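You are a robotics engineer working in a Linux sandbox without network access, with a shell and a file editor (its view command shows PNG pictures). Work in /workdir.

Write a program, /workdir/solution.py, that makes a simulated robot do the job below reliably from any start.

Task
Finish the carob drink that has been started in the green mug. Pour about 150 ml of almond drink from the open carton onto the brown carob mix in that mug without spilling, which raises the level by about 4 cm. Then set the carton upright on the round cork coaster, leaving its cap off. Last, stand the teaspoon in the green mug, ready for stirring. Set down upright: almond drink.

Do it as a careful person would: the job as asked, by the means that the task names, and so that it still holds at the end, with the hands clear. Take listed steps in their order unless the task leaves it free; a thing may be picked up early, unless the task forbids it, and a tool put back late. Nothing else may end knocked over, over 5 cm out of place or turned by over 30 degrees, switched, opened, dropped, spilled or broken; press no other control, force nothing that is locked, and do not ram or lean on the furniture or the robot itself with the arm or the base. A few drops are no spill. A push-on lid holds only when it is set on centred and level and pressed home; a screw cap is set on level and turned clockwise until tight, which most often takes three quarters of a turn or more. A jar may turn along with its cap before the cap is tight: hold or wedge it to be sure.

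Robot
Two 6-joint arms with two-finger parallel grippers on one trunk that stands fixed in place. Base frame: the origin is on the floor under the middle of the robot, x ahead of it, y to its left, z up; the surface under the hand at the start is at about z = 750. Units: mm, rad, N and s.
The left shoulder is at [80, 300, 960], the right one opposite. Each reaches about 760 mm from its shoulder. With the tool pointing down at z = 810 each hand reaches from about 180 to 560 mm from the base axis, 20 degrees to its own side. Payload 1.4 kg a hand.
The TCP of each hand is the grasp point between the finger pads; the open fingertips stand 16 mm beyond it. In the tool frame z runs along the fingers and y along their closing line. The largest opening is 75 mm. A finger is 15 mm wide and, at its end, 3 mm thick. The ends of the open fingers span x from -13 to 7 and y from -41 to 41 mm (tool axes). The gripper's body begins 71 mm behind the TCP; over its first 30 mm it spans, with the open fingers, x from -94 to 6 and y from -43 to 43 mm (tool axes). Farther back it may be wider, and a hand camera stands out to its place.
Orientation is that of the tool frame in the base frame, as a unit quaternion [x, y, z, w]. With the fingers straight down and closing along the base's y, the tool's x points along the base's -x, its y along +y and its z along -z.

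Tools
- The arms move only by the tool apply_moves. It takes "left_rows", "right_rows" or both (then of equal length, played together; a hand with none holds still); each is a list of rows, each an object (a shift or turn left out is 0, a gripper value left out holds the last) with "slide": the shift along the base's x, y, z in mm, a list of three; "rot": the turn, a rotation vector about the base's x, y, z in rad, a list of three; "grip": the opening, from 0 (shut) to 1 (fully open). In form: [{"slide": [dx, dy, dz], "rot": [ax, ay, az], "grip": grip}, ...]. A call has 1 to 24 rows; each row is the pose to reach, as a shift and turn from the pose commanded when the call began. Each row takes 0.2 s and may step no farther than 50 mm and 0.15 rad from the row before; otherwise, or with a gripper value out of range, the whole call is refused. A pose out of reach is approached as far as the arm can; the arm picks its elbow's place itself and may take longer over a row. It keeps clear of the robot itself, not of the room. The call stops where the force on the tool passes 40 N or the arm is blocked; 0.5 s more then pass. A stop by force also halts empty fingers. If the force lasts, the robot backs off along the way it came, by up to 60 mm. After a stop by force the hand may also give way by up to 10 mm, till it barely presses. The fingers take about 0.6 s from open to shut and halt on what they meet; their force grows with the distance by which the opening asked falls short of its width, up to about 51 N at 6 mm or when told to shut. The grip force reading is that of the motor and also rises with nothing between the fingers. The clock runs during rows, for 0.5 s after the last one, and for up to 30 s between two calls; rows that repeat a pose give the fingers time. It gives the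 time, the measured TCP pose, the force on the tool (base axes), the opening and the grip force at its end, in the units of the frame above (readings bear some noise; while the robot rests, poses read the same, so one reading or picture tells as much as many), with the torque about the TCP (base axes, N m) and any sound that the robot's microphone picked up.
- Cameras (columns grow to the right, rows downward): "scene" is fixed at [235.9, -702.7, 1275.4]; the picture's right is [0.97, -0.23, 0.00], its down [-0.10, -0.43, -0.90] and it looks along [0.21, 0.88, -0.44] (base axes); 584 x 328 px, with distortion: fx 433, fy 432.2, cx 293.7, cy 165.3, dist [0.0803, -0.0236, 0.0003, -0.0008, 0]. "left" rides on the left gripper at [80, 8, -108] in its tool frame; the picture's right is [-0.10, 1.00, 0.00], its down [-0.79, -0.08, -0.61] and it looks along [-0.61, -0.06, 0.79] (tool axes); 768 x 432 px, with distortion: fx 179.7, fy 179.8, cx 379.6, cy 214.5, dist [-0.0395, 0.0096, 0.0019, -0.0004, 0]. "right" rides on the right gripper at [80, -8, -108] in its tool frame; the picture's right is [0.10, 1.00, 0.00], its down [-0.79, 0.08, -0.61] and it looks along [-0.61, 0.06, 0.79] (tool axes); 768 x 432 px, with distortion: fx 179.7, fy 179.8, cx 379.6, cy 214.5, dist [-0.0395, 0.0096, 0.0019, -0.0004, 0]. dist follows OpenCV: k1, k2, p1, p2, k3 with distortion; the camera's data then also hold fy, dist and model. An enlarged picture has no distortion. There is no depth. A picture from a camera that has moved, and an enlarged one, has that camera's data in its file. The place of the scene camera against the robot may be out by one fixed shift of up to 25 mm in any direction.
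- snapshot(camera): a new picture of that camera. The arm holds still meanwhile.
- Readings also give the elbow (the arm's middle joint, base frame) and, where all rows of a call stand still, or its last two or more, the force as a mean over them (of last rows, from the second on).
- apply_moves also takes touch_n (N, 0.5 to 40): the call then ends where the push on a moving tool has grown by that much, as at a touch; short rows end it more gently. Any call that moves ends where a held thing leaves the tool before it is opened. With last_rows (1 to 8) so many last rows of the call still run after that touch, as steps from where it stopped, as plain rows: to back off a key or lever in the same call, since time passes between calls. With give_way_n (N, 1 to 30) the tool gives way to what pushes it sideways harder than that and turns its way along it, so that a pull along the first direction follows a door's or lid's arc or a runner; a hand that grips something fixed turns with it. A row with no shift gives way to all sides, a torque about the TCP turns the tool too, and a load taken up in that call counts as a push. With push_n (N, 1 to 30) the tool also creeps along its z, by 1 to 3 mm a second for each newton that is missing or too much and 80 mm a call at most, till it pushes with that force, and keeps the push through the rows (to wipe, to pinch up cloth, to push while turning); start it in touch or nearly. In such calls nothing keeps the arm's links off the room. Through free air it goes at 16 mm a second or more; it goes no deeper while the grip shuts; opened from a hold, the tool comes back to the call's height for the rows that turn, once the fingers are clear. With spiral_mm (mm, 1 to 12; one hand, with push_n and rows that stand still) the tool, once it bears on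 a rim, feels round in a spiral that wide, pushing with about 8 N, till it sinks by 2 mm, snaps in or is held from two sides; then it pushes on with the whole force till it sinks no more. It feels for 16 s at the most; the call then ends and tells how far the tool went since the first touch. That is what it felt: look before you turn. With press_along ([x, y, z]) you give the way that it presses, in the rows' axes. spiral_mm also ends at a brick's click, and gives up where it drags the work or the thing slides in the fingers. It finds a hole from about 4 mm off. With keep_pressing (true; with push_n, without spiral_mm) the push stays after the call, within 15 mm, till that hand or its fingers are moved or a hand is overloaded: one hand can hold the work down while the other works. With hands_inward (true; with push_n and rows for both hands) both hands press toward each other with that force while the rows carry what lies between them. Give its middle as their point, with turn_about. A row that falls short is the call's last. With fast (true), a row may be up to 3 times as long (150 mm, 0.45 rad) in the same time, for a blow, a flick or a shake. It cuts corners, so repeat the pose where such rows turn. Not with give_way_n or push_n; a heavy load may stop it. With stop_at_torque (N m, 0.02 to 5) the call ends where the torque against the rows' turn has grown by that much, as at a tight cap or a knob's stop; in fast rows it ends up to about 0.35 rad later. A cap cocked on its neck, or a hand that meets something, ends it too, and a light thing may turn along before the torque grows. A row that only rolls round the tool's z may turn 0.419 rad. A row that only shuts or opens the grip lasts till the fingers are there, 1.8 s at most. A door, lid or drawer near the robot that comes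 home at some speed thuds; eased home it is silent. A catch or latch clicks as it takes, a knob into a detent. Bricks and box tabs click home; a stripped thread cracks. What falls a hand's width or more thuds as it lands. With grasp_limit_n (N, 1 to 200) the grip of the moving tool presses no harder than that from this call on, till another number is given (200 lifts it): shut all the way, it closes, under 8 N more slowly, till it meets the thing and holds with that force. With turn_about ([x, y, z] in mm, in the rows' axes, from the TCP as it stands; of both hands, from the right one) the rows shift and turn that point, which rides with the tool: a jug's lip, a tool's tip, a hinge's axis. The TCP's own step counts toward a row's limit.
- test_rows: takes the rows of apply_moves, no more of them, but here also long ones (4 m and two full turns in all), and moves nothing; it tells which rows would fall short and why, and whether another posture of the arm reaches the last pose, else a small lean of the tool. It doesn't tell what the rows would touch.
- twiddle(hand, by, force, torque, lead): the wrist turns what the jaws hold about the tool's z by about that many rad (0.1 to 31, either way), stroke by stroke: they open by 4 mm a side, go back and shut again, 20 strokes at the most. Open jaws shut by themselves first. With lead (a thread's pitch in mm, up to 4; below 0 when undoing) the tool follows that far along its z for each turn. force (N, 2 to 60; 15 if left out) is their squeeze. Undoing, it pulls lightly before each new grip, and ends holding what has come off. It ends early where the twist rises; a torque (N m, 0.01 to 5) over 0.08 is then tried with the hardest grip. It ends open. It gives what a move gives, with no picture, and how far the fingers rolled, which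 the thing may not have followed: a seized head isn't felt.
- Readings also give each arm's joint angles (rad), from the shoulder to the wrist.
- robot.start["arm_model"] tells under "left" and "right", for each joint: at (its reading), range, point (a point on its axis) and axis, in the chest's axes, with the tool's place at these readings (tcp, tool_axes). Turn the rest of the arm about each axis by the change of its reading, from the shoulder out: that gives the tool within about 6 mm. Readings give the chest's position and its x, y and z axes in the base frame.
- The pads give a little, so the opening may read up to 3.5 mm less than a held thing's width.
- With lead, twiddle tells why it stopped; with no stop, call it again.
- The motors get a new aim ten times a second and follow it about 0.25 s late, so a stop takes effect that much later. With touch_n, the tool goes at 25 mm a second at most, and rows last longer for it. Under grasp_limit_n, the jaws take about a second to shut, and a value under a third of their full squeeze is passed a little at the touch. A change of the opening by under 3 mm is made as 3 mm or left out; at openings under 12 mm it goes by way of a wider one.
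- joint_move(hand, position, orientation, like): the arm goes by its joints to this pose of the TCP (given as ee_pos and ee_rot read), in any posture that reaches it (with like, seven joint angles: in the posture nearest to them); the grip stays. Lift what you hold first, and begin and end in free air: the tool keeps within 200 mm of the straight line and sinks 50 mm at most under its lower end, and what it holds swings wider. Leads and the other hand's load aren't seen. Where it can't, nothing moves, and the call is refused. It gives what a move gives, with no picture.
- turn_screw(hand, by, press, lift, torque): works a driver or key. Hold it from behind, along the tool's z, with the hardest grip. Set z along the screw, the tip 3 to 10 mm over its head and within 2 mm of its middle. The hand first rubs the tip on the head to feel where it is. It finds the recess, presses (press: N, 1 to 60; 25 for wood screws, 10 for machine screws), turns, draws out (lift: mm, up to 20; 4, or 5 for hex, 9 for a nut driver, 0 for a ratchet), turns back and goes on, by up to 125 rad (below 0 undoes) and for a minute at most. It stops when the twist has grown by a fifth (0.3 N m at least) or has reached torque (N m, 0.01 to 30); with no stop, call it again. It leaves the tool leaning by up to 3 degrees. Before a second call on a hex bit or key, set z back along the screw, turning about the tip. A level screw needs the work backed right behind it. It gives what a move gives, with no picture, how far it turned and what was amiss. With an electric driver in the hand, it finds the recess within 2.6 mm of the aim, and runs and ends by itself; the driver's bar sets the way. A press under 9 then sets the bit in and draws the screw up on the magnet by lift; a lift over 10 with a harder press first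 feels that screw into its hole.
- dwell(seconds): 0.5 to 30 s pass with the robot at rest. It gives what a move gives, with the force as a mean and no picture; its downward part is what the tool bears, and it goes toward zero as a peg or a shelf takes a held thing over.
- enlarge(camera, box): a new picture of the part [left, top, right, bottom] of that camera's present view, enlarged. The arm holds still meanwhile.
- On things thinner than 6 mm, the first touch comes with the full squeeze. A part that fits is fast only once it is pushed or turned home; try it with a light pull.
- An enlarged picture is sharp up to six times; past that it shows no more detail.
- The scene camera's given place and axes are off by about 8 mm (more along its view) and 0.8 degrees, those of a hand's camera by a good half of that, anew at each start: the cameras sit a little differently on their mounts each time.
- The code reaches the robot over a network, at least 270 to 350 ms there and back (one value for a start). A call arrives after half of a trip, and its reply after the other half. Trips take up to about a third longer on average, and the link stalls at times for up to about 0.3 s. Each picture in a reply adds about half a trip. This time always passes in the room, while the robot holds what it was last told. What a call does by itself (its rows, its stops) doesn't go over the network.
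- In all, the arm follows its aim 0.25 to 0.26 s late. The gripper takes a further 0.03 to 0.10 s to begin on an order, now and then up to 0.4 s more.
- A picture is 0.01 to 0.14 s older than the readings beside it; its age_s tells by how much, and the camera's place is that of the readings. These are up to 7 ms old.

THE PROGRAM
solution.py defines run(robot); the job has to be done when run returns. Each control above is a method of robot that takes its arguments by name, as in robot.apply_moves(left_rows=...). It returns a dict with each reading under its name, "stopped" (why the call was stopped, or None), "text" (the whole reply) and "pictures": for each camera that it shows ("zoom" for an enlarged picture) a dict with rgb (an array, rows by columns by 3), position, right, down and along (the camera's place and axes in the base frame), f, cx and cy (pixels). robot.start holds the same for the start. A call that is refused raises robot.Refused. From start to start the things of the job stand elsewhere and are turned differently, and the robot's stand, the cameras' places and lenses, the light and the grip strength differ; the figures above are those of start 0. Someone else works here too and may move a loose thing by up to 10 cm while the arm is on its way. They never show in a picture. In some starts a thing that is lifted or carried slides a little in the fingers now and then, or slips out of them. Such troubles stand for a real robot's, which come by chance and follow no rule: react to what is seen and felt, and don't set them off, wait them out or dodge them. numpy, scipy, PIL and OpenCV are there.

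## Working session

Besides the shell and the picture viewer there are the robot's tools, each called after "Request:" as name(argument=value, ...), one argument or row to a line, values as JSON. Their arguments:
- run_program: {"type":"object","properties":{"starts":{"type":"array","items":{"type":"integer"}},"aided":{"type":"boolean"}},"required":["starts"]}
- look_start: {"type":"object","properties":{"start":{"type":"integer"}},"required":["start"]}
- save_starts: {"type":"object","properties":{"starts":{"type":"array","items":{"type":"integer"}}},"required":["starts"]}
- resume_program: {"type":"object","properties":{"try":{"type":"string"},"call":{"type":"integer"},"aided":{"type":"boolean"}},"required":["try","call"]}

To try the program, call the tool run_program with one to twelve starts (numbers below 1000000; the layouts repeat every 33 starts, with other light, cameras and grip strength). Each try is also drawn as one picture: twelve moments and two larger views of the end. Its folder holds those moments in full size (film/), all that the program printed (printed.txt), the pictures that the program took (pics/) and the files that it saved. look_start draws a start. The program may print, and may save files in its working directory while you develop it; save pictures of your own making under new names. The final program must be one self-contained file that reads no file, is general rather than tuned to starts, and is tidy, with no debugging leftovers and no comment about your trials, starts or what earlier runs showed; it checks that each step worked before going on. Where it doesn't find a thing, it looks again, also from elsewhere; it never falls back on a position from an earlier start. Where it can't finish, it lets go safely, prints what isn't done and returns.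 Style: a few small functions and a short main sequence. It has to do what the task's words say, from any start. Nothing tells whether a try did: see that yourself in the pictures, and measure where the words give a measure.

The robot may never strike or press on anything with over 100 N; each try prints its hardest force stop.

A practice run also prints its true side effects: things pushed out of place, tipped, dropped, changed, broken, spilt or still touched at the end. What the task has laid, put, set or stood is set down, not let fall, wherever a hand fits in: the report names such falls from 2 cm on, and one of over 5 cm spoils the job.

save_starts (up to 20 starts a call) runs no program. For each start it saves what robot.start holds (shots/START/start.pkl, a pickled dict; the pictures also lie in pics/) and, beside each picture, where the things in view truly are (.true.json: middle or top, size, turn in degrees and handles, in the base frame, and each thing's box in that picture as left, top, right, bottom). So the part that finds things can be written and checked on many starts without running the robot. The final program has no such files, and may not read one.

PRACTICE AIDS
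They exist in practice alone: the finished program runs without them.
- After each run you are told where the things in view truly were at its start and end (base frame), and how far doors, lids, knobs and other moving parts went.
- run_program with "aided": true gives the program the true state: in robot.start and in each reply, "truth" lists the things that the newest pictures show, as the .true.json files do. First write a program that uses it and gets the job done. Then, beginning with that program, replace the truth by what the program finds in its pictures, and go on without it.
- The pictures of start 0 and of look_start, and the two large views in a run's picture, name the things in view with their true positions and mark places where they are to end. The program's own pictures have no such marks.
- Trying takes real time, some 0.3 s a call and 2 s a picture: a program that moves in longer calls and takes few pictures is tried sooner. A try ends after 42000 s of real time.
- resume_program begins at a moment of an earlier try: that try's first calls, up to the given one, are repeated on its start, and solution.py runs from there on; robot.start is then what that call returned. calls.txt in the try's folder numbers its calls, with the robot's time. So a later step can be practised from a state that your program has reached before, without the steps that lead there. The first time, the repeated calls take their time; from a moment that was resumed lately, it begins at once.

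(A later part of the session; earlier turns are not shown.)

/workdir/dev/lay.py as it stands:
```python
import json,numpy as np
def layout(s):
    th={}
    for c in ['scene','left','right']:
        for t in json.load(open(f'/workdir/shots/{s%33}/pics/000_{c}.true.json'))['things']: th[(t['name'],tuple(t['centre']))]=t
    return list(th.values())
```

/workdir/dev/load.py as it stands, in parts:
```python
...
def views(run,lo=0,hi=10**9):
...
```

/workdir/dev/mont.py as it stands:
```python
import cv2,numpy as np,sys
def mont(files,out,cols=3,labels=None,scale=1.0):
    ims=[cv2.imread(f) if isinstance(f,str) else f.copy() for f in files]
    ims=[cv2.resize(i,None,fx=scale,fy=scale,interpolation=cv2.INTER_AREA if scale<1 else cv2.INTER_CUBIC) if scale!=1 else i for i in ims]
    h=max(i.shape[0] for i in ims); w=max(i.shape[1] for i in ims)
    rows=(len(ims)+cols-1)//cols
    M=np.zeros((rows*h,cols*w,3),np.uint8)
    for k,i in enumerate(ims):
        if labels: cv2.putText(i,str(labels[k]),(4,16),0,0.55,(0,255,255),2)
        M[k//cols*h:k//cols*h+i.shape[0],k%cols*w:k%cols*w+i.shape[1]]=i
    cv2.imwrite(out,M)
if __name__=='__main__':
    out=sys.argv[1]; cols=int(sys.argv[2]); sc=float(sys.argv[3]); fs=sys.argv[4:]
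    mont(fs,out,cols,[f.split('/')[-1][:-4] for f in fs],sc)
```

View /workdir/dev/m1.png

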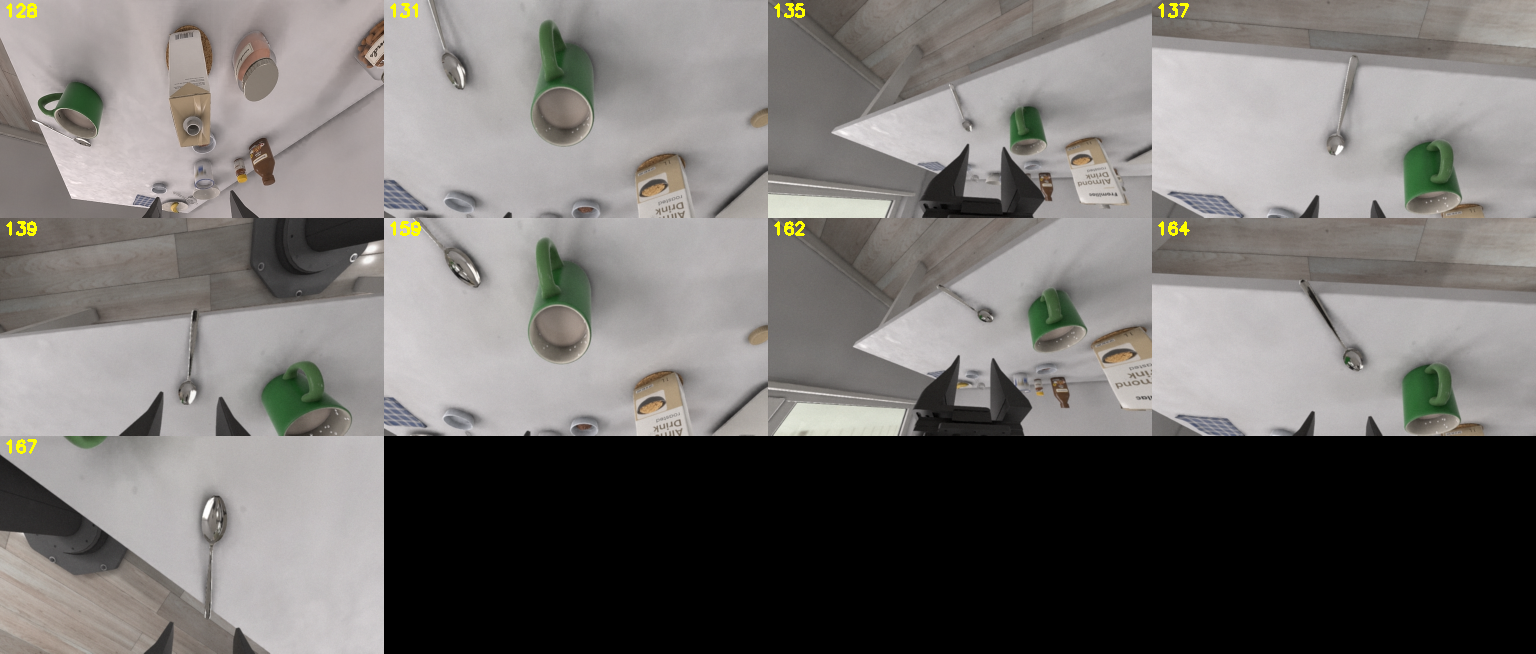

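View /workdir/dev/m.png

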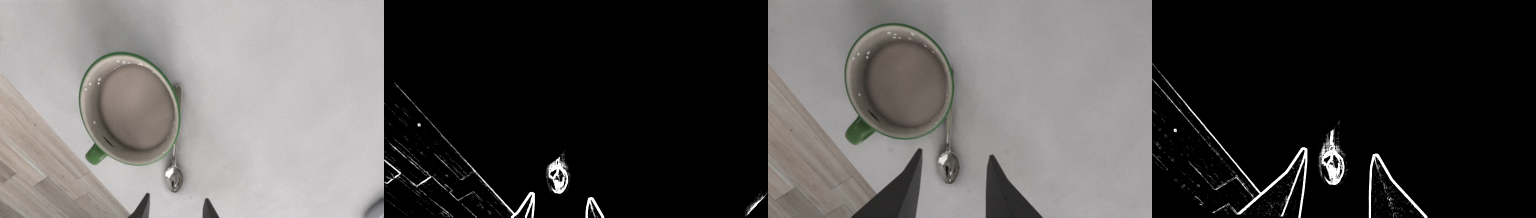

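```bash
cd /workdir; ls runs/065_start425/film runs/067_start425/film; grep -l "right hand lost" runs/*/printed.txt; for r in 065_start428 065_start430 062_start419; do echo $r; tail -n 115 runs/$r/calls.txt | awk 'NR>1{printf "%s:%.1f%s ", $1,$2-p,($4=="enlarge"?"E":"")} {p=$2}'; echo; done; cd dev; python3 - <<'EOF'
from load import *
V,P=views('067_start425',229,336)
for i in (229,252,279,306,319,321,327,329,330,331,332,334): print(i,P[i].name,P[i].truth['teaspoon'])
EOF
```

```text
runs/065_start425/film:
00_0s.png
01_29s.png
02_79s.png
03_101s.png
04_129s.png
05_165s.png
06_236s.png
07_292s.png
08_366s.png
09_455s.png
10_626s.png
11_708s.png

runs/067_start425/film:
00_0s.png
01_29s.png
02_66s.png
03_91s.png
04_113s.png
05_146s.png
06_197s.png
07_249s.png
08_308s.png
09_396s.png
10_497s.png
11_603s.png
runs/013_start4/printed.txt
runs/027_start4/printed.txt
runs/027_start59/printed.txt
runs/027_start67/printed.txt
runs/044_start175/printed.txt
runs/044_start197/printed.txt
runs/045_start232/printed.txt
runs/048_start380/printed.txt
runs/048_start386/printed.txt
runs/049_start232/printed.txt
runs/049_start386/printed.txt
runs/051_start389/printed.txt
runs/051_start390/printed.txt
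runs/053_start389/printed.txt
runs/054_start389/printed.txt
runs/058_start394/printed.txt
runs/059_start401/printed.txt
runs/060_start404/printed.txt
runs/062_start419/printed.txt
runs/065_start425/printed.txt
runs/065_start428/printed.txt
runs/065_start430/printed.txt
065_start428
113:2.1 114:0.4E 115:3.1 116:2.3 117:0.3E 118:4.5 119:3.0 120:0.4E 121:1.6 122:1.9 123:0.4E 124:2.5 125:0.3E 126:5.3 127:0.3E 128:2.9 129:1.3 130:1.3 131:1.3 132:1.3 133:1.3 134:1.2 135:1.3 136:1.5 137:1.7 138:2.0 139:1.5 140:1.3 141:1.3 142:1.2 143:1.3 144:1.3 145:1.3 146:1.4 147:1.3 148:1.4 149:2.2 150:4.1 151:0.4E 152:2.5 153:0.4E 154:5.2 155:0.4E 156:2.7 157:1.2 158:1.3 159:1.3 160:1.3 161:1.3 162:1.2 163:1.5 164:1.8 165:1.9 166:1.3 167:1.5 168:1.4 169:3.9 170:1.3 171:2.9 172:0.3E 173:1.4 174:2.1 175:0.3E 176:2.0 177:0.5E 178:5.1 179:0.3E 180:2.7 181:1.3 182:1.2 183:1.3 184:1.3 185:1.3 186:1.2 187:1.5 188:1.7 189:5.7 190:1.6 191:1.5 192:1.3 193:1.3 194:1.3 195:1.3 196:2.1 197:3.7 198:0.3E 199:2.4 200:0.4E 201:3.9 202:0.3E 203:2.6 204:1.3 205:1.3 206:1.3 207:1.2 208:1.4 209:1.2 210:1.6 211:1.7 212:1.8 213:4.8 214:0.4E 215:3.1 216:4.3 217:0.4E 218:1.6 219:0.4E 220:3.0 221:1.3 222:1.3 223:2.9 224:2.9 225:0.4E 226:4.1 
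065_start430
99:1.9 100:0.4E 101:1.8 102:0.4E 103:1.9 104:0.3E 105:1.9 106:0.4E 107:0.5E 108:0.6E 109:0.6E 110:0.6E 111:1.9 112:0.3E 113:1.9 114:0.3E 115:5.1 116:0.4E 117:2.4 118:0.4E 119:3.9 120:0.3E 121:0.8E 122:3.4 123:1.3 124:2.0 125:0.4E 126:4.6 127:2.7 128:0.4E 129:3.9 130:3.5 131:0.3E 132:1.3 133:2.1 134:0.4E 135:2.0 136:0.4E 137:5.0 138:0.4E 139:2.6 140:1.3 141:1.2 142:1.3 143:1.3 144:1.3 145:1.2 146:1.7 147:1.6 148:4.1 149:1.5 150:1.3 151:1.3 152:1.3 153:1.3 154:1.2 155:1.3 156:1.3 157:1.2 158:2.4 159:3.3 160:0.3E 161:2.5 162:0.3E 163:5.9 164:0.4E 165:2.6 166:1.2 167:1.3 168:1.4 169:1.3 170:1.3 171:1.3 172:1.4 173:1.8 174:1.3 175:1.2 176:1.9 177:4.4 178:1.3 179:3.5 180:0.4E 181:1.3 182:2.5 183:0.3E 184:2.5 185:0.3E 186:5.9 187:0.3E 188:2.6 189:1.3 190:1.3 191:1.3 192:1.2 193:1.2 194:1.3 195:1.5 196:1.7 197:1.9 198:4.1 199:0.3E 200:2.3 201:5.7 202:2.8 203:0.3E 204:1.7 205:0.3E 206:2.9 207:1.3 208:1.2 209:2.9 210:3.3 211:0.3E 212:3.7 
062_start419
90:0.3E 91:2.6 92:0.4E 93:0.7E 94:3.5 95:1.3 96:2.1 97:0.3E 98:3.7 99:2.3 100:0.3E 101:3.1 102:3.9 103:0.4E 104:1.5 105:2.4 106:0.4E 107:2.7 108:0.4E 109:6.0 110:1.5 111:0.4E 112:2.6 113:1.2 114:1.3 115:1.2 116:1.3 117:1.3 118:1.2 119:1.3 120:1.5 121:1.6 122:1.7 123:5.5 124:0.3E 125:2.3 126:0.3E 127:5.9 128:0.3E 129:2.7 130:1.2 131:1.3 132:1.3 133:1.3 134:1.2 135:1.3 136:1.7 137:2.8 138:1.5 139:1.3 140:1.3 141:1.2 142:1.3 143:1.2 144:1.3 145:1.3 146:1.2 147:1.5 148:2.1 149:4.7 150:0.4E 151:2.5 152:0.3E 153:6.0 154:0.3E 155:2.7 156:1.3 157:1.2 158:1.3 159:1.2 160:1.3 161:1.3 162:1.4 163:1.7 164:1.5 165:1.2 166:1.5 167:1.3 168:3.6 169:1.3 170:3.9 171:0.3E 172:1.3 173:2.3 174:0.4E 175:2.2 176:0.4E 177:5.6 178:0.4E 179:2.6 180:1.3 181:1.2 182:1.3 183:1.3 184:1.2 185:1.3 186:1.5 187:1.7 188:1.8 189:3.9 190:0.4E 191:4.5 192:5.7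 193:2.3 194:0.4E 195:1.6 196:0.4E 197:2.9 198:1.2 199:1.3 200:2.9 201:3.4 202:0.4E 203:3.7 
229 enlarge {'name': 'teaspoon', 'centre': [484.0, -84.0, 757.0], 'size': [140.0, 29.0, 14.0], 'yaw': -76.0, 'tilt': 18, 'foot_top_z': [746.0, 769.0], 'handles': [[480.0, -65.0, 757.0]]}
252 enlarge {'name': 'teaspoon', 'centre': [563.0, -149.0, 757.0], 'size': [140.0, 29.0, 14.0], 'yaw': -87.0, 'tilt': 13, 'foot_top_z': [747.0, 768.0], 'handles': [[562.0, -130.0, 757.0]]}
279 enlarge {'name': 'teaspoon', 'centre': [518.0, -150.0, 757.0], 'size': [140.0, 29.0, 14.0], 'yaw': -78.0, 'tilt': 13, 'foot_top_z': [747.0, 768.0], 'handles': [[514.0, -131.0, 757.0]]}
306 enlarge {'name': 'teaspoon', 'centre': [518.0, -194.0, 757.0], 'size': [140.0, 29.0, 14.0], 'yaw': 88.0, 'tilt': 5, 'foot_top_z': [749.0, 765.0], 'handles': [[517.0, -213.0, 757.0]]}
319 apply_moves {'name': 'teaspoon', 'centre': [509.0, -193.0, 769.0], 'size': [140.0, 29.0, 14.0], 'yaw': 86.0, 'tilt': 4, 'foot_top_z': [761.0, 777.0], 'handles': [[508.0, -212.0, 769.0]]}
321 apply_moves {'name': 'teaspoon', 'centre': [518.0, -194.0, 882.0], 'size': [140.0, 29.0, 14.0], 'yaw': 85.0, 'tilt': 2, 'foot_top_z': [874.0, 890.0], 'handles': [[517.0, -214.0, 882.0]]}
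327 apply_moves {'name': 'teaspoon', 'centre': [431.0, -47.0, 941.0], 'size': [140.0, 29.0, 14.0], 'yaw': -165.0, 'tilt': 82, 'foot_top_z': [871.0, 1011.0], 'handles': [[434.0, -46.0, 960.0]]}
329 apply_moves {'name': 'teaspoon', 'centre': [428.0, -48.0, 839.0], 'size': [140.0, 29.0, 14.0], 'yaw': -166.0, 'tilt': 82, 'foot_top_z': [769.0, 909.0], 'handles': [[431.0, -47.0, 858.0]]}
330 apply_moves {'name': 'teaspoon', 'centre': [429.0, -48.0, 826.0], 'size': [140.0, 29.0, 14.0], 'yaw': -167.0, 'tilt': 82, 'foot_top_z': [756.0, 896.0], 'handles': [[431.0, -47.0, 846.0]]}
331 apply_moves {'name': 'teaspoon', 'centre': [447.0, -43.0, 820.0], 'size': [140.0, 29.0, 14.0], 'yaw': -166.0, 'tilt': 66, 'foot_top_z': [753.0, 887.0], 'handles': [[454.0, -41.0, 838.0]]}
332 apply_moves {'name': 'teaspoon', 'centre': [447.0, -43.0, 820.0], 'size': [140.0, 29.0, 14.0], 'yaw': -166.0, 'tilt': 66, 'foot_top_z': [753.0, 887.0], 'handles': [[454.0, -41.0, 838.0]]}
334 enlarge {'name': 'teaspoon', 'centre': [447.0, -43.0, 820.0], 'size': [140.0, 29.0, 14.0], 'yaw': -166.0, 'tilt': 66, 'foot_top_z': [753.0, 887.0], 'handles': [[454.0, -41.0, 838.0]]}
```

```bash
cd /workdir; ls -la --time-style=full-iso runs/067_start425 | cut -c24-; ls -la --time-style=full-iso runs/067_start425/pics | awk 'NR%24==0{print $7,$9}'; ls -d runs/066*; for r in 065_start421 065_start425 065_start433; do ls -la --time-style=full-iso runs/$r/calls.txt | cut -c24-; done; uptime; cd dev; python3 - <<'EOF'
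import cv2,numpy as np
from mont import mont
a=cv2.imread('../runs/067_start425/film/07_249s.png'); print(a.shape)
b=cv2.imread('../runs/065_start425/pics/167_zoom.png'); c=cv2.imread('../runs/065_start425/pics/180_zoom.png'); d=cv2.imread('../runs/065_start425/pics/139_zoom.png')
h,w=a.shape[:2]
mont([cv2.resize(a[int(h*.55):,int(w*.1):int(w*.5)],(600,380),interpolation=cv2.INTER_CUBIC),cv2.resize(b[90:400,230:640],(500,380),interpolation=cv2.INTER_CUBIC),cv2.resize(d[150:400,230:560],(500,380),interpolation=cv2.INTER_CUBIC)],'m.png',3)
EOF
```

```text
ent     4096 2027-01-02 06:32:13.594315310 +0000 .
ent     4096 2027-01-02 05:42:39.158189853 +0000 ..
ent     7477 1970-01-01 00:00:00.000000000 +0000 calls.txt
ent     4096 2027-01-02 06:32:13.522315307 +0000 film
ent  1336216 1970-01-01 00:00:00.000000000 +0000 film.png
ent 43740172 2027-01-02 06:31:54.318314497 +0000 log.pkl
ent     4096 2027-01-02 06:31:50.154379511 +0000 pics
ent       49 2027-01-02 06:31:54.299524905 +0000 printed.txt
ent    86415 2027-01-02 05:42:39.167119562 +0000 solution.py
ent  3042471 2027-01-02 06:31:54.303711308 +0000 states.pkl
ent     3443 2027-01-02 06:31:54.301987567 +0000 trace.txt
00:00:00.000000000 215_zoom.json
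00:00:00.000000000 246_zoom.json
00:00:00.000000000 323_zoom.json
t 4387 1970-01-01 00:00:00.000000000 +0000 runs/065_start421/calls.txt
t 9405 1970-01-01 00:00:00.000000000 +0000 runs/065_start425/calls.txt
t 2914 1970-01-01 00:00:00.000000000 +0000 runs/065_start433/calls.txt
 06:43:11 up 14:25,  0 users,  load average: 0.08, 0.04, 0.00
(400, 640, 3)ls: cannot access 'runs/066*': No such file or directory
```

View /workdir/dev/m.png

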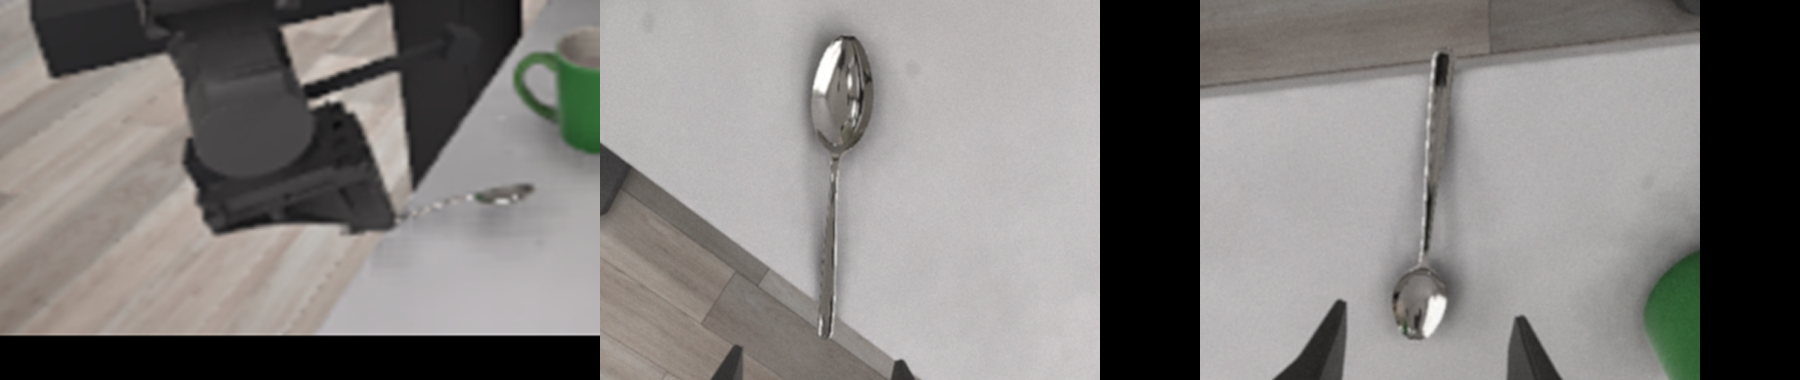

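```bash
cd /workdir; ls; ls runs | tail -5; diff <(cat src/[a-y]_*.py) solution.py && echo same; python3 dev/lint.py solution.py | grep -v "unused local"; wc solution.py; diff <(cat dev/src_v11/[a-y]_*.py) solution.py
```

```text
__pycache__
dev
pics
runs
shots
solution.py
src
start0
065_start430
065_start431
065_start432
065_start433
067_start425
same
lines 1687 prints 7 open( 1
 1687 10835 81571 solution.py
629c629,638
< def spot_spoon(view, centre, reach):
---
> def beside_mug(view, mug):
>     """A mask of the pixels that are clear of the mug: of its body, and of the green that adjoins that."""
>     rim, green = np.r_[mug[:2], MUG_TOP] + (MUG_OUTER + 4) * ring(np.arange(0, 360, 15) * DEG), view.channels["green"] > 0.3
>     outline = cv2.convexHull(np.int32(view.pixels(np.vstack([rim, rim - (MUG_TOP - TABLE) * UP]))))
>     covered = cv2.fillConvexPoly(np.zeros(green.shape, np.uint8), outline, 1)
>     labels = cv2.connectedComponents(covered | green)[1]
>     return cv2.dilate(np.uint8(np.isin(labels, labels[covered > 0])), np.ones((2 * int(view.grain) + 7,) * 2)) == 0
> 
> 
> def spot_spoon(view, centre, reach, mug):
634c643,644
<     view.channels["lying"], angles = amid_bare(view.channels["busy"]), np.arange(0, 360, 5) * DEG
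---
>     view.channels["lying"] = amid_bare(view.channels["busy"]) * beside_mug(view, mug)
>     angles = np.arange(0, 360, 5) * DEG
1051,1052c1061,1065
<     """Frames on the bare table where the spoon would offer a standing grip, or lie nearer the arm: (merit, frame)."""
<     shoulder = scene.right.shoulder
---
>     """Frames on the bare table where the spoon would lie better: (merit, frame).
> 
>     There it offers a standing grip, or else lies nearer the arm or is no longer close by the mug.
>     """
>     shoulder, mug = scene.right.shoulder, scene.spots["mug"]
1064c1077
<                 if offer > 0.11 or nearer > 40:
---
>                 if offer > 0.11 or nearer > 40 or apart(spot, mug) < 120 < apart(middle, mug) - 15:
1156c1169
< def sight(arm, name, centre, reach, floor=TABLE):
---
> def sight(arm, scene, name, centre, reach):
1160c1173
<         spot = spot_spoon(view, centre, reach)
---
>         spot = spot_spoon(view, centre, reach, scene.spots["mug"])
1163c1176
<         spot, _ = spot_thing(view, name, centre, reach + 70, floor) or (None, None)
---
>         spot, _ = spot_thing(view, name, centre, reach + 70, scene.floor(name)) or (None, None)
1180c1193
<         return sight(arm, name, target, reach, scene.floor(name))
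---
>         return sight(arm, scene, name, target, reach)
1498c1511
<     spot, _ = sight(arm, "spoon", expected, 30) or (None, None)
---
>     spot, _ = sight(arm, scene, "spoon", expected, 30) or (None, None)
```

```bash
cd /workdir; sed -n 570,690p solution.py
```

```text
    return np.sum(gaps * edges[:, 5:7], axis=1) / view.grain


def refine(view, name, guess, frame=standing, hold=None, share=0.4, reach=8):
    """Fits the three numbers of a thing's frame to its edges; gives them and the edges, or None if too few fit."""
    values, camera, hold = guess, view.camera(), HOLD[name] if hold is None else hold
    for width in (reach, 5, 4):
        edges, found = trace(view, name, frame(*values), width)
        if found < 0.7 * share:
            return None
        values = least_squares(lambda x: np.r_[misfit(view, camera, edges, frame(*x)), (x - guess) * hold],
                               values, loss="soft_l1", x_scale=[1, 1, 0.02]).x
    fitting = abs(misfit(view, camera, edges, frame(*values))) < 3
    return (values, edges) if found * fitting.mean() >= share else None


def spot_thing(view, name, centre=(500, 100), reach=450, floor=TABLE):
    """Looks for the mug, coaster or carton in one view; gives its spot (x, y, yaw) and traced edges, or None.

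    Other things share the colours of carton and coaster: the worse a place matches, the more edges have to show there.
    """
    channel, top, shape, angles, _ = THINGS[name]
    for score, offset, angle in matches(*view.from_above(channel, top + floor - TABLE, centre, reach, 3), shape, angles):
        guess = np.r_[centre[:2] + offset, angle if name == "carton" else 0.0]
        found = score > 0.5 and refine(view, name, guess, lambda *spot: standing(*spot, floor),
                                       share=0.5 if name == "mug" else 0.46 / score)
        if found:
            return found
    return None


def carton_nearby(view, frame):
    """The carton's frame as seen from close by; None if it does not stand about where the given frame has it."""
    def quality(T):
        edges, found = trace(view, "carton", T, 4)
        return found * np.mean(1 / (1 + misfit(view, view.camera(), edges, T) ** 2))

    fits = [refine(view, "carton", guess, lambda *shift: frame @ pose(shift), [0.2, 0.1, 0.2], share=0.28, reach=16)
            for guess in lattice([0], [0, -5, 5, -10, 10], [0, -5, 5])]
    found = max((frame @ pose(fit[0]) for fit in fits if fit and len(fit[1]) >= 12), key=quality, default=None)
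    return found if found is not None and np.linalg.norm(found - frame) < 18 else None


def spout_offset(view, frame):
    """Where the spout is seen in the plane of the top of a carton at frame, in that frame's axes; None if it is not."""
    score, offset, _ = next(matches(*view.laid_out("beige", frame @ pose(CARTON[2] * UP), 66, 1.5), spout_shape, [0.0]))
    return np.r_[offset, 0] if score > 0.6 else None


def amid_bare(busy):
    """A busy channel kept only amid large bare areas, which leaves out the table's edge and the floor beyond it."""
    bare = cv2.erode(np.uint8(busy < 0.3), np.ones((5, 5)))
    _, labels, stats, _ = cv2.connectedComponentsWithStats(bare, connectivity=4)
    inside = np.zeros_like(bare)
    for label in 1 + np.nonzero(stats[1:, cv2.CC_STAT_AREA] > 0.08 * bare.size)[0]:
        cv2.fillConvexPoly(inside, cv2.convexHull(cv2.findNonZero(np.uint8(labels == label))), 1)
    return busy * inside


def beside_mug(view, mug):
    """A mask of the pixels that are clear of the mug: of its body, and of the green that adjoins that."""
    rim, green = np.r_[mug[:2], MUG_TOP] + (MUG_OUTER + 4) * ring(np.arange(0, 360, 15) * DEG), view.channels["green"] > 0.3
    outline = cv2.convexHull(np.int32(view.pixels(np.vstack([rim, rim - (MUG_TOP - TABLE) * UP]))))
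    covered = cv2.fillConvexPoly(np.zeros(green.shape, np.uint8), outline, 1)
    labels = cv2.connectedComponents(covered | green)[1]
    return cv2.dilate(np.uint8(np.isin(labels, labels[covered > 0])), np.ones((2 * int(view.grain) + 7,) * 2)) == 0


def spot_spoon(view, centre, reach, mug):
    """Looks for the spoon lying on the table, coarsely and then finely; gives its spot (x, y, yaw), or None.

    Within a short reach little else can pass for it, so a poorer match will do there.
    """
    view.channels["lying"] = amid_bare(view.channels["busy"]) * beside_mug(view, mug)
    angles = np.arange(0, 360, 5) * DEG
    for cell, span in ((2.5, reach + 90), (1.0, 100)):
        layout, steps = view.from_above("lying", TABLE + 7, centre, span, cell)
        disc = cv2.getStructuringElement(cv2.MORPH_ELLIPSE, (int(12 / cell) + 1,) * 2)
        solid = cv2.morphologyEx(np.nan_to_num(layout), cv2.MORPH_CLOSE, disc)
        score, offset, angle = next(matches(solid, steps, spoon_shape, angles, strictness=2.2))
        centre, angles = centre[:2] + offset, angle + np.arange(-4, 5) * DEG
    return np.r_[centre, angle] if score > np.interp(reach, [30, 110], [0.42, 0.58]) else None


def bare_table(view, spoon):
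    """Gives a function that tells for points near the spoon how far the table round them is bare, but for the spoon."""
    layout, steps = view.from_above("busy", TABLE, spoon, 250, 2)
    u, v, _ = np.moveaxis(lattice(steps, steps, [0]).reshape(*layout.shape, 3) @ turn("z", spoon[2]), 2, 0)
    bare = (cv2.blur(np.nan_to_num(layout, nan=1), (3, 3)) < 0.55) | ((abs(u) < 86) & (abs(v) < 30))
    room = 2 * cv2.distanceTransform(bare.astype(np.uint8), cv2.DIST_L2, 3)
    return lambda points: map_coordinates(room, (points[:, :2] - spoon[:2] - steps[0]).T / 2, order=0)


def handle_offset(view, mug):
    """From the mug's axis to the middle of its handle; zero if that does not show beside the mug's body."""
    out, foot = ring(np.arange(0, 360, 5) * DEG), np.r_[mug[:2], TABLE]
    loops, eye = out[:, None] * MUG_HANDLE[:, :1] + MUG_HANDLE[:, 1:] * UP, view.camera()[:3, 3] - foot
    sights = np.array([loops + (eye - loops) * (z - loops[..., 2:]) / (eye[2] - loops[..., 2:]) for z in range(0, 100, 19)])
    beside = np.linalg.norm(sights[..., :2], axis=-1).min(0) > MUG_OUTER + 4
    green = np.mean(beside * (view.sample("green", view.pixels(foot + loops)) > 0.4), axis=1)
    return 55 * unit(out[green == green.max()].mean(0)[:2]) if green.max() >= 0.5 else np.zeros(2)


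def drink_level(view, mug, lowest, highest):
    """Height of the drink over the table, read where it meets the far wall of the mug; None if that is unclear.

    The drink is pinker than the wall, unless it is not mixed yet; a fine dark line runs along its edge.
    """
    eye, heights = view.camera()[:3, 3], np.arange(lowest - 3, highest + 4, 0.5)
    out = ring(bearing(eye, mug) + np.linspace(-45, 45, 41) * DEG)
    points = np.r_[mug[:2], TABLE] + (33.2 + 0.035 * heights)[:, None, None] * out + heights[:, None, None] * UP
    at_rim = points + (eye - points) * (MUG_TOP - points[..., 2:]) / (eye[2] - points[..., 2:])
    visible = np.linalg.norm(at_rim[..., :2] - mug[:2], axis=2) < MUG_INNER - 1.5

    def along_wall(channel, pattern):
        values = np.where(visible, view.sample(channel, view.pixels(points)), np.nan)
        fits = np.ma.masked_invalid(np.lib.stride_tricks.sliding_window_view(values, 14, axis=0) @ pattern)
        return np.where(fits.count(1) >= 10, np.ma.median(fits, axis=1).filled(0), 0)

    strength = (along_wall("pink", np.repeat([1, 0, -1], [6, 2, 6]) / 6)
                + along_wall("light", np.repeat([1, 0, -2, 0, 1, 0], [3, 2, 3, 2, 3, 1]) / 15))
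```

```bash
cd /workdir; sed -n 1150,1215p solution.py; echo ......; sed -n 1470,1687p solution.py
```

```text
    views = []
    for arm in scene.arms:
        T = arm.pose()
        if T[2, 3] < 940:
            raised = pose([T[0, 3] - 10, T[1, 3], 1070], pointing(bearing(arm.shoulder, T[:2, 3]), 1.0))
            arm.move(above(T, 940 - T[2, 3]), raised)
    scene.left.swing(PARKED["left"])
    for arm in (scene.right, scene.left):
        fingers = []
        for q in LOOKOUTS[arm.name]:
            arm.swing(q)
            views.append(arm.look(WORK_AREA))
            if q in LOOKOUTS[arm.name][::3]:
                fingers.append(arm.look(box=[290, 160, 470, 260]))
        arm.tips = find_fingertips(fingers)
        arm.swing(PARKED[arm.name])
    scene.spots = calibrate(scene.arms, views)


def sight(arm, scene, name, centre, reach):
    """Looks for a thing round a centre from where the arm is; gives its spot and the view, or None."""
    if name == "spoon":
        view = arm.look(around(centre, reach + 60))
        spot = spot_spoon(view, centre, reach, scene.spots["mug"])
    else:
        view = arm.look(around(centre, reach + 30, THINGS[name][1]))
        spot, _ = spot_thing(view, name, centre, reach + 70, scene.floor(name)) or (None, None)
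    return None if spot is None else (spot, view)


def look_from(arm, scene, *where):
    """Takes a camera to the first of the viewpoints that it can get to; False if there is none."""
    for q in itertools.islice(viewpoints(arm, scene, *where), 25):
        if route := free_route(arm, scene, q):
            arm.swing(*route)
            return True
    return False


def go_and_sight(arm, scene, name, centre, aside, reach=110):
    """Like sight, from a place on the arm's own side of the centre, or turned aside from that."""
    target = np.r_[centre[:2], THINGS[name][1] if name in THINGS else TABLE]
    if look_from(arm, scene, target, bearing(target, arm.shoulder) + aside, 270, (55, 48, 62, 40, 33)):
        return sight(arm, scene, name, target, reach)
    return None


def search(arm, scene, name):
    """Looks for a thing where it was last, then all round and from other sides; gives its spot and the view, or None.

    Other things can pass for the spoon in a single view, so that has to show in the same place from a second side.
    """
    last = scene.spots.get(name, USUAL_SPOTS[name])[:2]
    for aside, shift in itertools.product((0, 0.8, -0.8), SEARCH_SHIFTS):
        found = first = go_and_sight(arm, scene, name, last + shift[:2], aside)
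        if first and name == "spoon":
            found = go_and_sight(arm, scene, name, first[0], 0.5 - aside)
        if found and apart(found[0], first[0]) < 25:
            scene.spots[name] = found[0]
            if name == "mug":
                scene.handle = handle_offset(found[1], found[0])
            return found
    return None


def find(arm, scene, name):
......

def set_carton_on_coaster(scene):
    """Sets the carton on the coaster and looks that it stands there."""
    left, right = scene.arms
    if left.hold is None:
        search(left, scene, "coaster")
        take_carton(scene)
    if not ("coaster" in scene.spots and hover_over_coaster(scene, 0)):
        find(right, scene, "coaster")
        if not any(hover_over_coaster(scene, aside) for aside in (0, 0.7, -0.7)):
            raise Trouble("the coaster was not seen under the carton")
    coaster = scene.spots["coaster"]
    set_down(scene, standing(*coaster[:2], spot_of(left.held_pose())[2], COASTER_TOP))
    first = right.look(around(coaster, 80))
    park(right, scene)
    carton, second = find(left, scene, "carton")
    if apart(carton, coaster) > 22 or not (coaster_near(first, coaster) or coaster_near(second, coaster)):
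        raise Trouble("the carton did not come to stand on the coaster")


# ---------------------------------------------------------------- the spoon

def touch_down(arm, T):
    """Lowers the fingertips to T and on in small steps, until they press or stall twice; friction alone can stall once."""
    arm.move(above(T, 14), step=20)
    heights, free = [np.inf, arm.pose()[2, 3]], arm.read("force")[2]
    for _ in range(10):
        arm.move(above(T, heights[-1] - T[2, 3] - 5))
        heights.append(arm.pose()[2, 3])
        if heights[-2 if arm.read("force")[2] > free + 7 else -3] - heights[-1] < 2.5:
            return
    raise Trouble("the fingertips did not meet the table")


def grasp_spoon(scene, frame, grip):
    """Picks up the spoon that was seen at frame; False if it turns out not to be there.

    The hand follows a last look, but turns only a little from the grip that was found to be free.
    """
    arm, expected = scene.right, spot_of(frame)
    travel(arm, scene, arm.solve(over_spoon(frame @ grip)))
    spot, _ = sight(arm, scene, "spoon", expected, 30) or (None, None)
    if spot is None or apart(spot, expected) > 20 or abs(turned := wrap(spot[2] - expected[2])) > 0.35:
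        return False
    T = standing(*spot) @ grip
    T[:3, :3] = turn("z", np.clip(turned, -0.1, 0.1) - turned) @ T[:3, :3]
    touch_down(arm, T)
    frame = above(standing(*spot), (arm.pose() - T)[2, 3])
    gripped = arm.shut(frame, 0.8, 13 if grip[0, 3] < SPOON_NECK else 40, SPOON_SQUEEZE)
    if not gripped:
        arm.open(SPOON_OPENING)
    arm.move(above(arm.pose(), 35), step=15)
    return gripped


def lay_spoon(scene, frame):
    """Carries the spoon to a frame, low where nothing is in the way, lays it on the table and draws the hand up."""
    arm = scene.right
    T = frame @ arm.hold
    if free_route(arm, scene, arm.solve(above(T, 35))) is None:
        arm.move(over_spoon(arm.taken_at @ arm.hold))
    travel(arm, scene, arm.solve(above(T, 35)))
    touch_down(arm, T)
    arm.open(SPOON_OPENING)
    arm.move(over_spoon(T), step=25)
    scene.spots["spoon"] = spot_of(frame)


def take_spoon(scene):
    """Lifts the spoon in a grip fit to stand it up; False if it is not seen on the table.

    Where it offers no such grip, it is first laid another way round.
    """
    arm = scene.right
    find(arm, scene, "mug")
    arm.open(SPOON_OPENING)
    for _ in range(4):
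        spot, view = search(arm, scene, "spoon") or (None, None)
        if spot is None:
            return False
        options = list(standing_grips(scene, spot))
        if not options:
            frame, grip, lay = best(relaying_grips(scene, spot, bare_table(view, spot)), "grip the spoon")
            if grasp_spoon(scene, frame, grip):
                lay_spoon(scene, lay)
            else:
                arm.move(over_spoon(frame @ grip))
        else:
            frame, grip = best(options, "grip the spoon")
            gripped = grasp_spoon(scene, frame, grip)
            arm.move(over_spoon(frame @ grip))
            if gripped:
                return True
    raise Trouble("the spoon could not be gripped")


def aim_spoon(scene, aside):
    """Brings the spoon's tip over the mug, watched by the left camera.

    Gives the TCP's pose with the spoon standing, and a view of the mug still empty; None if the mug is not seen there.
    """
    left, right = scene.arms
    mug, _ = find(left, scene, "mug")
    heading, = best(spoon_headings(scene), "bring the spoon over the mug")
    T = spoon_in_mug(mug, heading) @ right.hold
    swept = np.vstack([right.body(q) for q in np.linspace(right.joints(), right.solve(above(T, 115)), 5)])
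    if not look_from(left, scene, np.r_[mug[:2], MUG_TOP + 20], heading + np.pi / 2 + aside, 330, (30, 38, 46), swept):
        return None
    travel(right, scene, right.solve(above(T, 165)))
    empty = left.look(around(mug, 80, MUG_TOP + 100))
    right.move(above(T, 115))
    view = left.look(around(mug, 80, MUG_TOP + 100))
    if refine(view, "mug", mug) is None:
        right.move(above(T, 165))
        return None
    bowl = newcomer(empty, view, mug)
    if len(bowl) < 40:
        raise Trouble("the spoon is not seen over the mug")
    miss = bowl[np.argsort(bowl[:, 2])[:15]].mean(0) - place(right.held_pose(), SPOON_TIP)
    if np.linalg.norm(miss) > 28:
        raise Trouble("the spoon has slid in the fingers")
    return pose(-miss * [1, 1, 0.5]) @ T, empty


def spoon_is_in_mug(scene):
    """Looks at the mug from three sides for the spoon's handle."""
    sightings = [go_and_sight(scene.right, scene, "mug", scene.spots["mug"], aside, 45) for aside in (0.7, -0.7, 0)]
    return handle_on_rim([found for found in sightings if found])


def stand_spoon(scene):
    """Stands the spoon in the mug, bowl down, and looks that it is there."""
    left, right = scene.arms
    park(left, scene)
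    if not take_spoon(scene):
        if not spoon_is_in_mug(scene):
            raise Trouble("the spoon was not found")
        print("The spoon is in the mug already; it may have fallen in.")
        return park(right, scene)
    aimed = aim_spoon(scene, 0) or aim_spoon(scene, -0.4) or aim_spoon(scene, 0.4)
    if aimed is None:
        raise Trouble("the mug was not seen under the spoon")
    T, empty = aimed
    right.move(above(T, 100), above(T, 15), step=15)
    right.move(T)
    right.open(35)
    right.move(backed_off(T), above(backed_off(T), 80), step=20)
    park(right, scene)
    if len(newcomer(empty, left.look(box=empty.box), scene.spots["mug"])) < 40:
        raise Trouble("the spoon is not seen in the mug")
    park(left, scene)


# ---------------------------------------------------------------- the job

def put_carton_back(scene):
    """Sets the held carton down where it is, or where it was taken if it would come to stand on the coaster's edge."""
    arm = scene.left
    if route := free_route(scene.right, scene, np.array(PARKED["right"])):
        scene.right.swing(*route)
    correct_hold(scene)
    frame = standing(*spot_of(arm.held_pose()))
    if apart(frame[:2, 3], scene.spots.get("coaster", (0, 0))) < 105:
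        frame = arm.taken_at
        lift_carton(scene)
        carry(scene, above(frame, CARRY_HEIGHT))
    set_down(scene, frame)


def let_go(scene):
    """Puts down what the hands hold, opens them and takes them out of the way."""
    left, right = scene.arms
    if left.hold is not None:
        put_carton_back(scene)
    scene.spots.setdefault("carton", np.r_[left.pose()[:2, 3], 0])
    if left.pose()[2, 3] < TABLE + CARTON[2] + 25:
        leave_carton(scene)
    park(left, scene)
    if right.hold is None:
        right.open(SPOON_OPENING)
    right.move(above(right.pose(), max(TABLE + (120 if right.hold is None else 240) - right.pose()[2, 3], 0)), step=25)
    if right.hold is not None:
        travel(right, scene, right.solve(over_spoon(right.taken_at @ right.hold)))
        lay_spoon(scene, right.taken_at)
    park(right, scene)


def succeeds(robot, scene, action):
    try:
        action(scene)
    except (Trouble, robot.Refused) as trouble:
        print(f"{action.__name__}: {trouble}")
        return False
    return True


def attempt(robot, scene, step, tries=10):
    """Does a step, starting it afresh with empty hands after a trouble; tells whether it got done."""
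    for _ in range(tries):
        if succeeds(robot, scene, step):
            return True
        if not any(succeeds(robot, scene, let_go) for _ in range(3)):
            break
    return False


STEPS = {"finding the things": survey, "pouring the almond drink": pour_drink,
         "setting the carton on the coaster": set_carton_on_coaster, "standing the spoon in the mug": stand_spoon}


def run(robot):
    scene = Scene(robot)
    for done, step in enumerate(STEPS.values()):
        if not attempt(robot, scene, step):
            print("Not done:", ", ".join(list(STEPS)[done:]))
            return
    print(f"Done: the level has risen by {scene.level - scene.goal + RISE:.0f} mm, the carton is on the coaster "
          "and the spoon stands in the mug.")
```

```bash
cd /workdir/dev; cat t7.py; cat v425.py; cat load.py
```

```text
from v425 import *
m=S.matches
def mm(*a,**k):
    for r in m(*a,**k): mm.s=r[0]; yield r
S.matches=mm; ims=[]
for i,lens,cam in D['views'][3:48]:
    v=V(i); near=cam[0,3]>410 and cam[1,3]>-110
    r=S.spot_spoon(v,true if near else np.array([490,-200.]),30 if near else 110,D['mug']); n=''
    if r is not None and not near: n=len(list(S.relaying_grips(sc,r,S.bare_table(v,r))))
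    print(i,cam[:3,3].round(),'near'*int(near),round(mm.s,2),r is not None and ((r-true)[:2],np.degrees(S.wrap(r[2]-true[2])).round()),n)
    if i in (190,194,207,209,291,295): ims.append(cv2.cvtColor(np.uint8(255*v.channels['lying']),cv2.COLOR_GRAY2BGR))
mont(ims,'m.png',3,None,0.6)
from load import *
from mont import mont
import cv2,time
np.set_printoptions(precision=2,suppress=True,linewidth=200)
D=pickle.load(open('/tmp/v425.pkl','rb')); DEG=S.DEG
def mkview(lens,cam,white):
    arm=types.SimpleNamespace(white=white,joints=lambda:None); v=S.View(arm,lens); v.camera=lambda error=None:cam; return v
def V(i): return next(mkview(l,c,D['white']) for k,l,c in D['views'] if k==i)
sc=S.Scene(types.SimpleNamespace(start=pickle.load(open('/workdir/shots/425/start.pkl','rb')))); sc.right.error=D['error']; sc.spots=dict(mug=D['mug'],carton=np.array([435,224,0.]),coaster=np.array([436,228,0.])); sc.handle=np.array([-31.5,-45.1]); sc.right.opening=46
true=np.array([484,-84,np.radians(-76)])
import glob,pickle,sys,types,numpy as np
sys.path.insert(0,'/workdir/dev')
def source(extra=''): return ''.join(open(f).read() for f in sorted(glob.glob('/workdir/src/[a-y]_*.py')))+extra
S=types.ModuleType('S'); exec(compile(source(),'solution','exec'),S.__dict__)
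from lay import layout
def truth_spots(truth):
    d={t['name']:t for t in truth}; o={}
    if 'mug' in d:
        t=d['mug']; a=np.radians(t['yaw']); o['mug']=np.array([t['centre'][0]-18.5*np.cos(a),t['centre'][1]-18.5*np.sin(a),0])
    if 'coaster' in d: o['coaster']=np.array(d['coaster']['centre'][:2]+[0.])
    if 'almond drink carton' in d: t=d['almond drink carton']; o['carton']=np.array(t['centre'][:2]+[np.radians(t['yaw'])])
    if 'teaspoon' in d: t=d['teaspoon']; o['spoon']=np.array(t['centre'][:2]+[np.radians(t['yaw'])])
    return o
def old_views(run):
    s=int(run.split('start')[1]); log=pickle.load(open(run+'/log.pkl','rb'))
    st=pickle.load(open(f'/workdir/shots/{s%33}/start.pkl','rb')); rb=types.SimpleNamespace(start=st)
    arms={h:S.Arm(rb,h) for h in S.SIDE}; V=[]; tr={}
    for e in log:
        a=arms[e['cam']]; a.readings.update(e['r']); v=S.View(a,e['pic']); v.tag=e['tag']; V.append(v)
        for t in e['truth'] or []: tr[t['name']]=t
    return arms,V,truth_spots(tr.values())
def arms_from(state,start):
    st=pickle.load(open(state,'rb')); arms={}
    for n in S.SIDE:
        a=S.Arm.__new__(S.Arm); a.name,a.side,a.readings,a.tips,a.load,a.load_point=n,S.SIDE[n],dict(start),None,0,np.zeros(3); a.__dict__.update(st['arms'][n]); arms[n]=a
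    return arms,st['stands']
def replay(run,state):
    log=pickle.load(open(run+'/log.pkl','rb')); arms,stands=arms_from(state,log[0][2]); V={}; clock=0
    for i,(n,kw,r) in enumerate(log):
        clock=r.get('clock',clock)
        for a in arms.values(): a.readings.update({k:v for k,v in r.items() if k!='pictures'})
        if n=='enlarge' and kw['camera'] in arms:
            v=V[i]=S.View(arms[kw['camera']],r['pictures']['zoom']); v.clock=clock; v.truth=r.get('truth'); v.joints={h:a.joints() for h,a in arms.items()}
    return arms,stands,V
def plot(series,path='/workdir/dev/m.png',size=(500,1200)):
    import cv2
    im=np.full(size+(3,),255,np.uint8); X=np.concatenate([s[0] for s in series]); Y=np.concatenate([s[1] for s in series]); x0,x1,y0,y1=X.min(),X.max(),np.nanmin(Y),np.nanmax(Y)
    f=lambda x,y:np.c_[40+(x-x0)/(x1-x0)*(size[1]-60),size[0]-25-(y-y0)/(y1-y0)*(size[0]-40)].astype(np.int32)
    for x in np.linspace(x0,x1,11): p=f(np.array([x]),np.array([y0]))[0]; cv2.line(im,(p[0],0),tuple(p),(220,220,220)); cv2.putText(im,f'{x:.3g}',(p[0]-10,size[0]-8),0,0.4,(0,0,0))
    for y in np.linspace(y0,y1,6): p=f(np.array([x0]),np.array([y]))[0]; cv2.line(im,(size[1],p[1]),tuple(p),(220,220,220)); cv2.putText(im,f'{y:.3g}',(0,p[1]),0,0.4,(0,0,0))
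    for k,(x,y) in enumerate(series):
        c=cv2.applyColorMap(np.uint8([[255*k/max(len(series)-1,1)]]),cv2.COLORMAP_JET)[0,0]*0.8; ok=~np.isnan(y); cv2.polylines(im,[f(x[ok],y[ok])],False,c.tolist(),1,cv2.LINE_AA)
    if path: cv2.imwrite(path,im)
    return im
def world(s):
    st=pickle.load(open(f'/workdir/shots/{s%33}/start.pkl','rb')); rb=types.SimpleNamespace(start=st,Refused=Exception)
    sc=S.Scene(rb); sc.spots=truth_spots(layout(s))
    return sc
def views(run,lo=0,hi=10**9):
    import glob
    run=glob.glob(f'/workdir/runs/{run}*')[0]; log=pickle.load(open(run+'/log.pkl','rb')); states,marks,base=pickle.load(open(run+'/states.pkl','rb'))
    st=pickle.loads(states[max(states)]) if states else marks[max(marks)]; read=dict(log[0][2]); V={}; P={}; truth={}
    for i,(n,kw,r) in enumerate(log,base):
        read.update({k:v for k,v in r.items() if k!='pictures'})
        for t in r.get('truth') or []: truth[t['name']]=t
        if not lo<=i<=hi or i not in marks: continue
        arms={}
        for h in S.SIDE:
            a=S.Arm.__new__(S.Arm); a.opening=S.OPENING; a.__dict__.update(st['arms'][h]); a.readings=dict(read); a.__dict__.update({k:v for k,v in marks[i]['arms'][h].items() if v is not None or k!='white'}); arms[h]=a
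        P[i]=types.SimpleNamespace(name=n,kw=kw,r=r,arms=arms,spots=marks[i]['spots'],truth=dict(truth),true=truth_spots(truth.values()))
        if n=='enlarge' and kw['camera'] in arms: V[i]=S.View(arms[kw['camera']],r['pictures']['zoom']); V[i].p=P[i]
    return V,P
```

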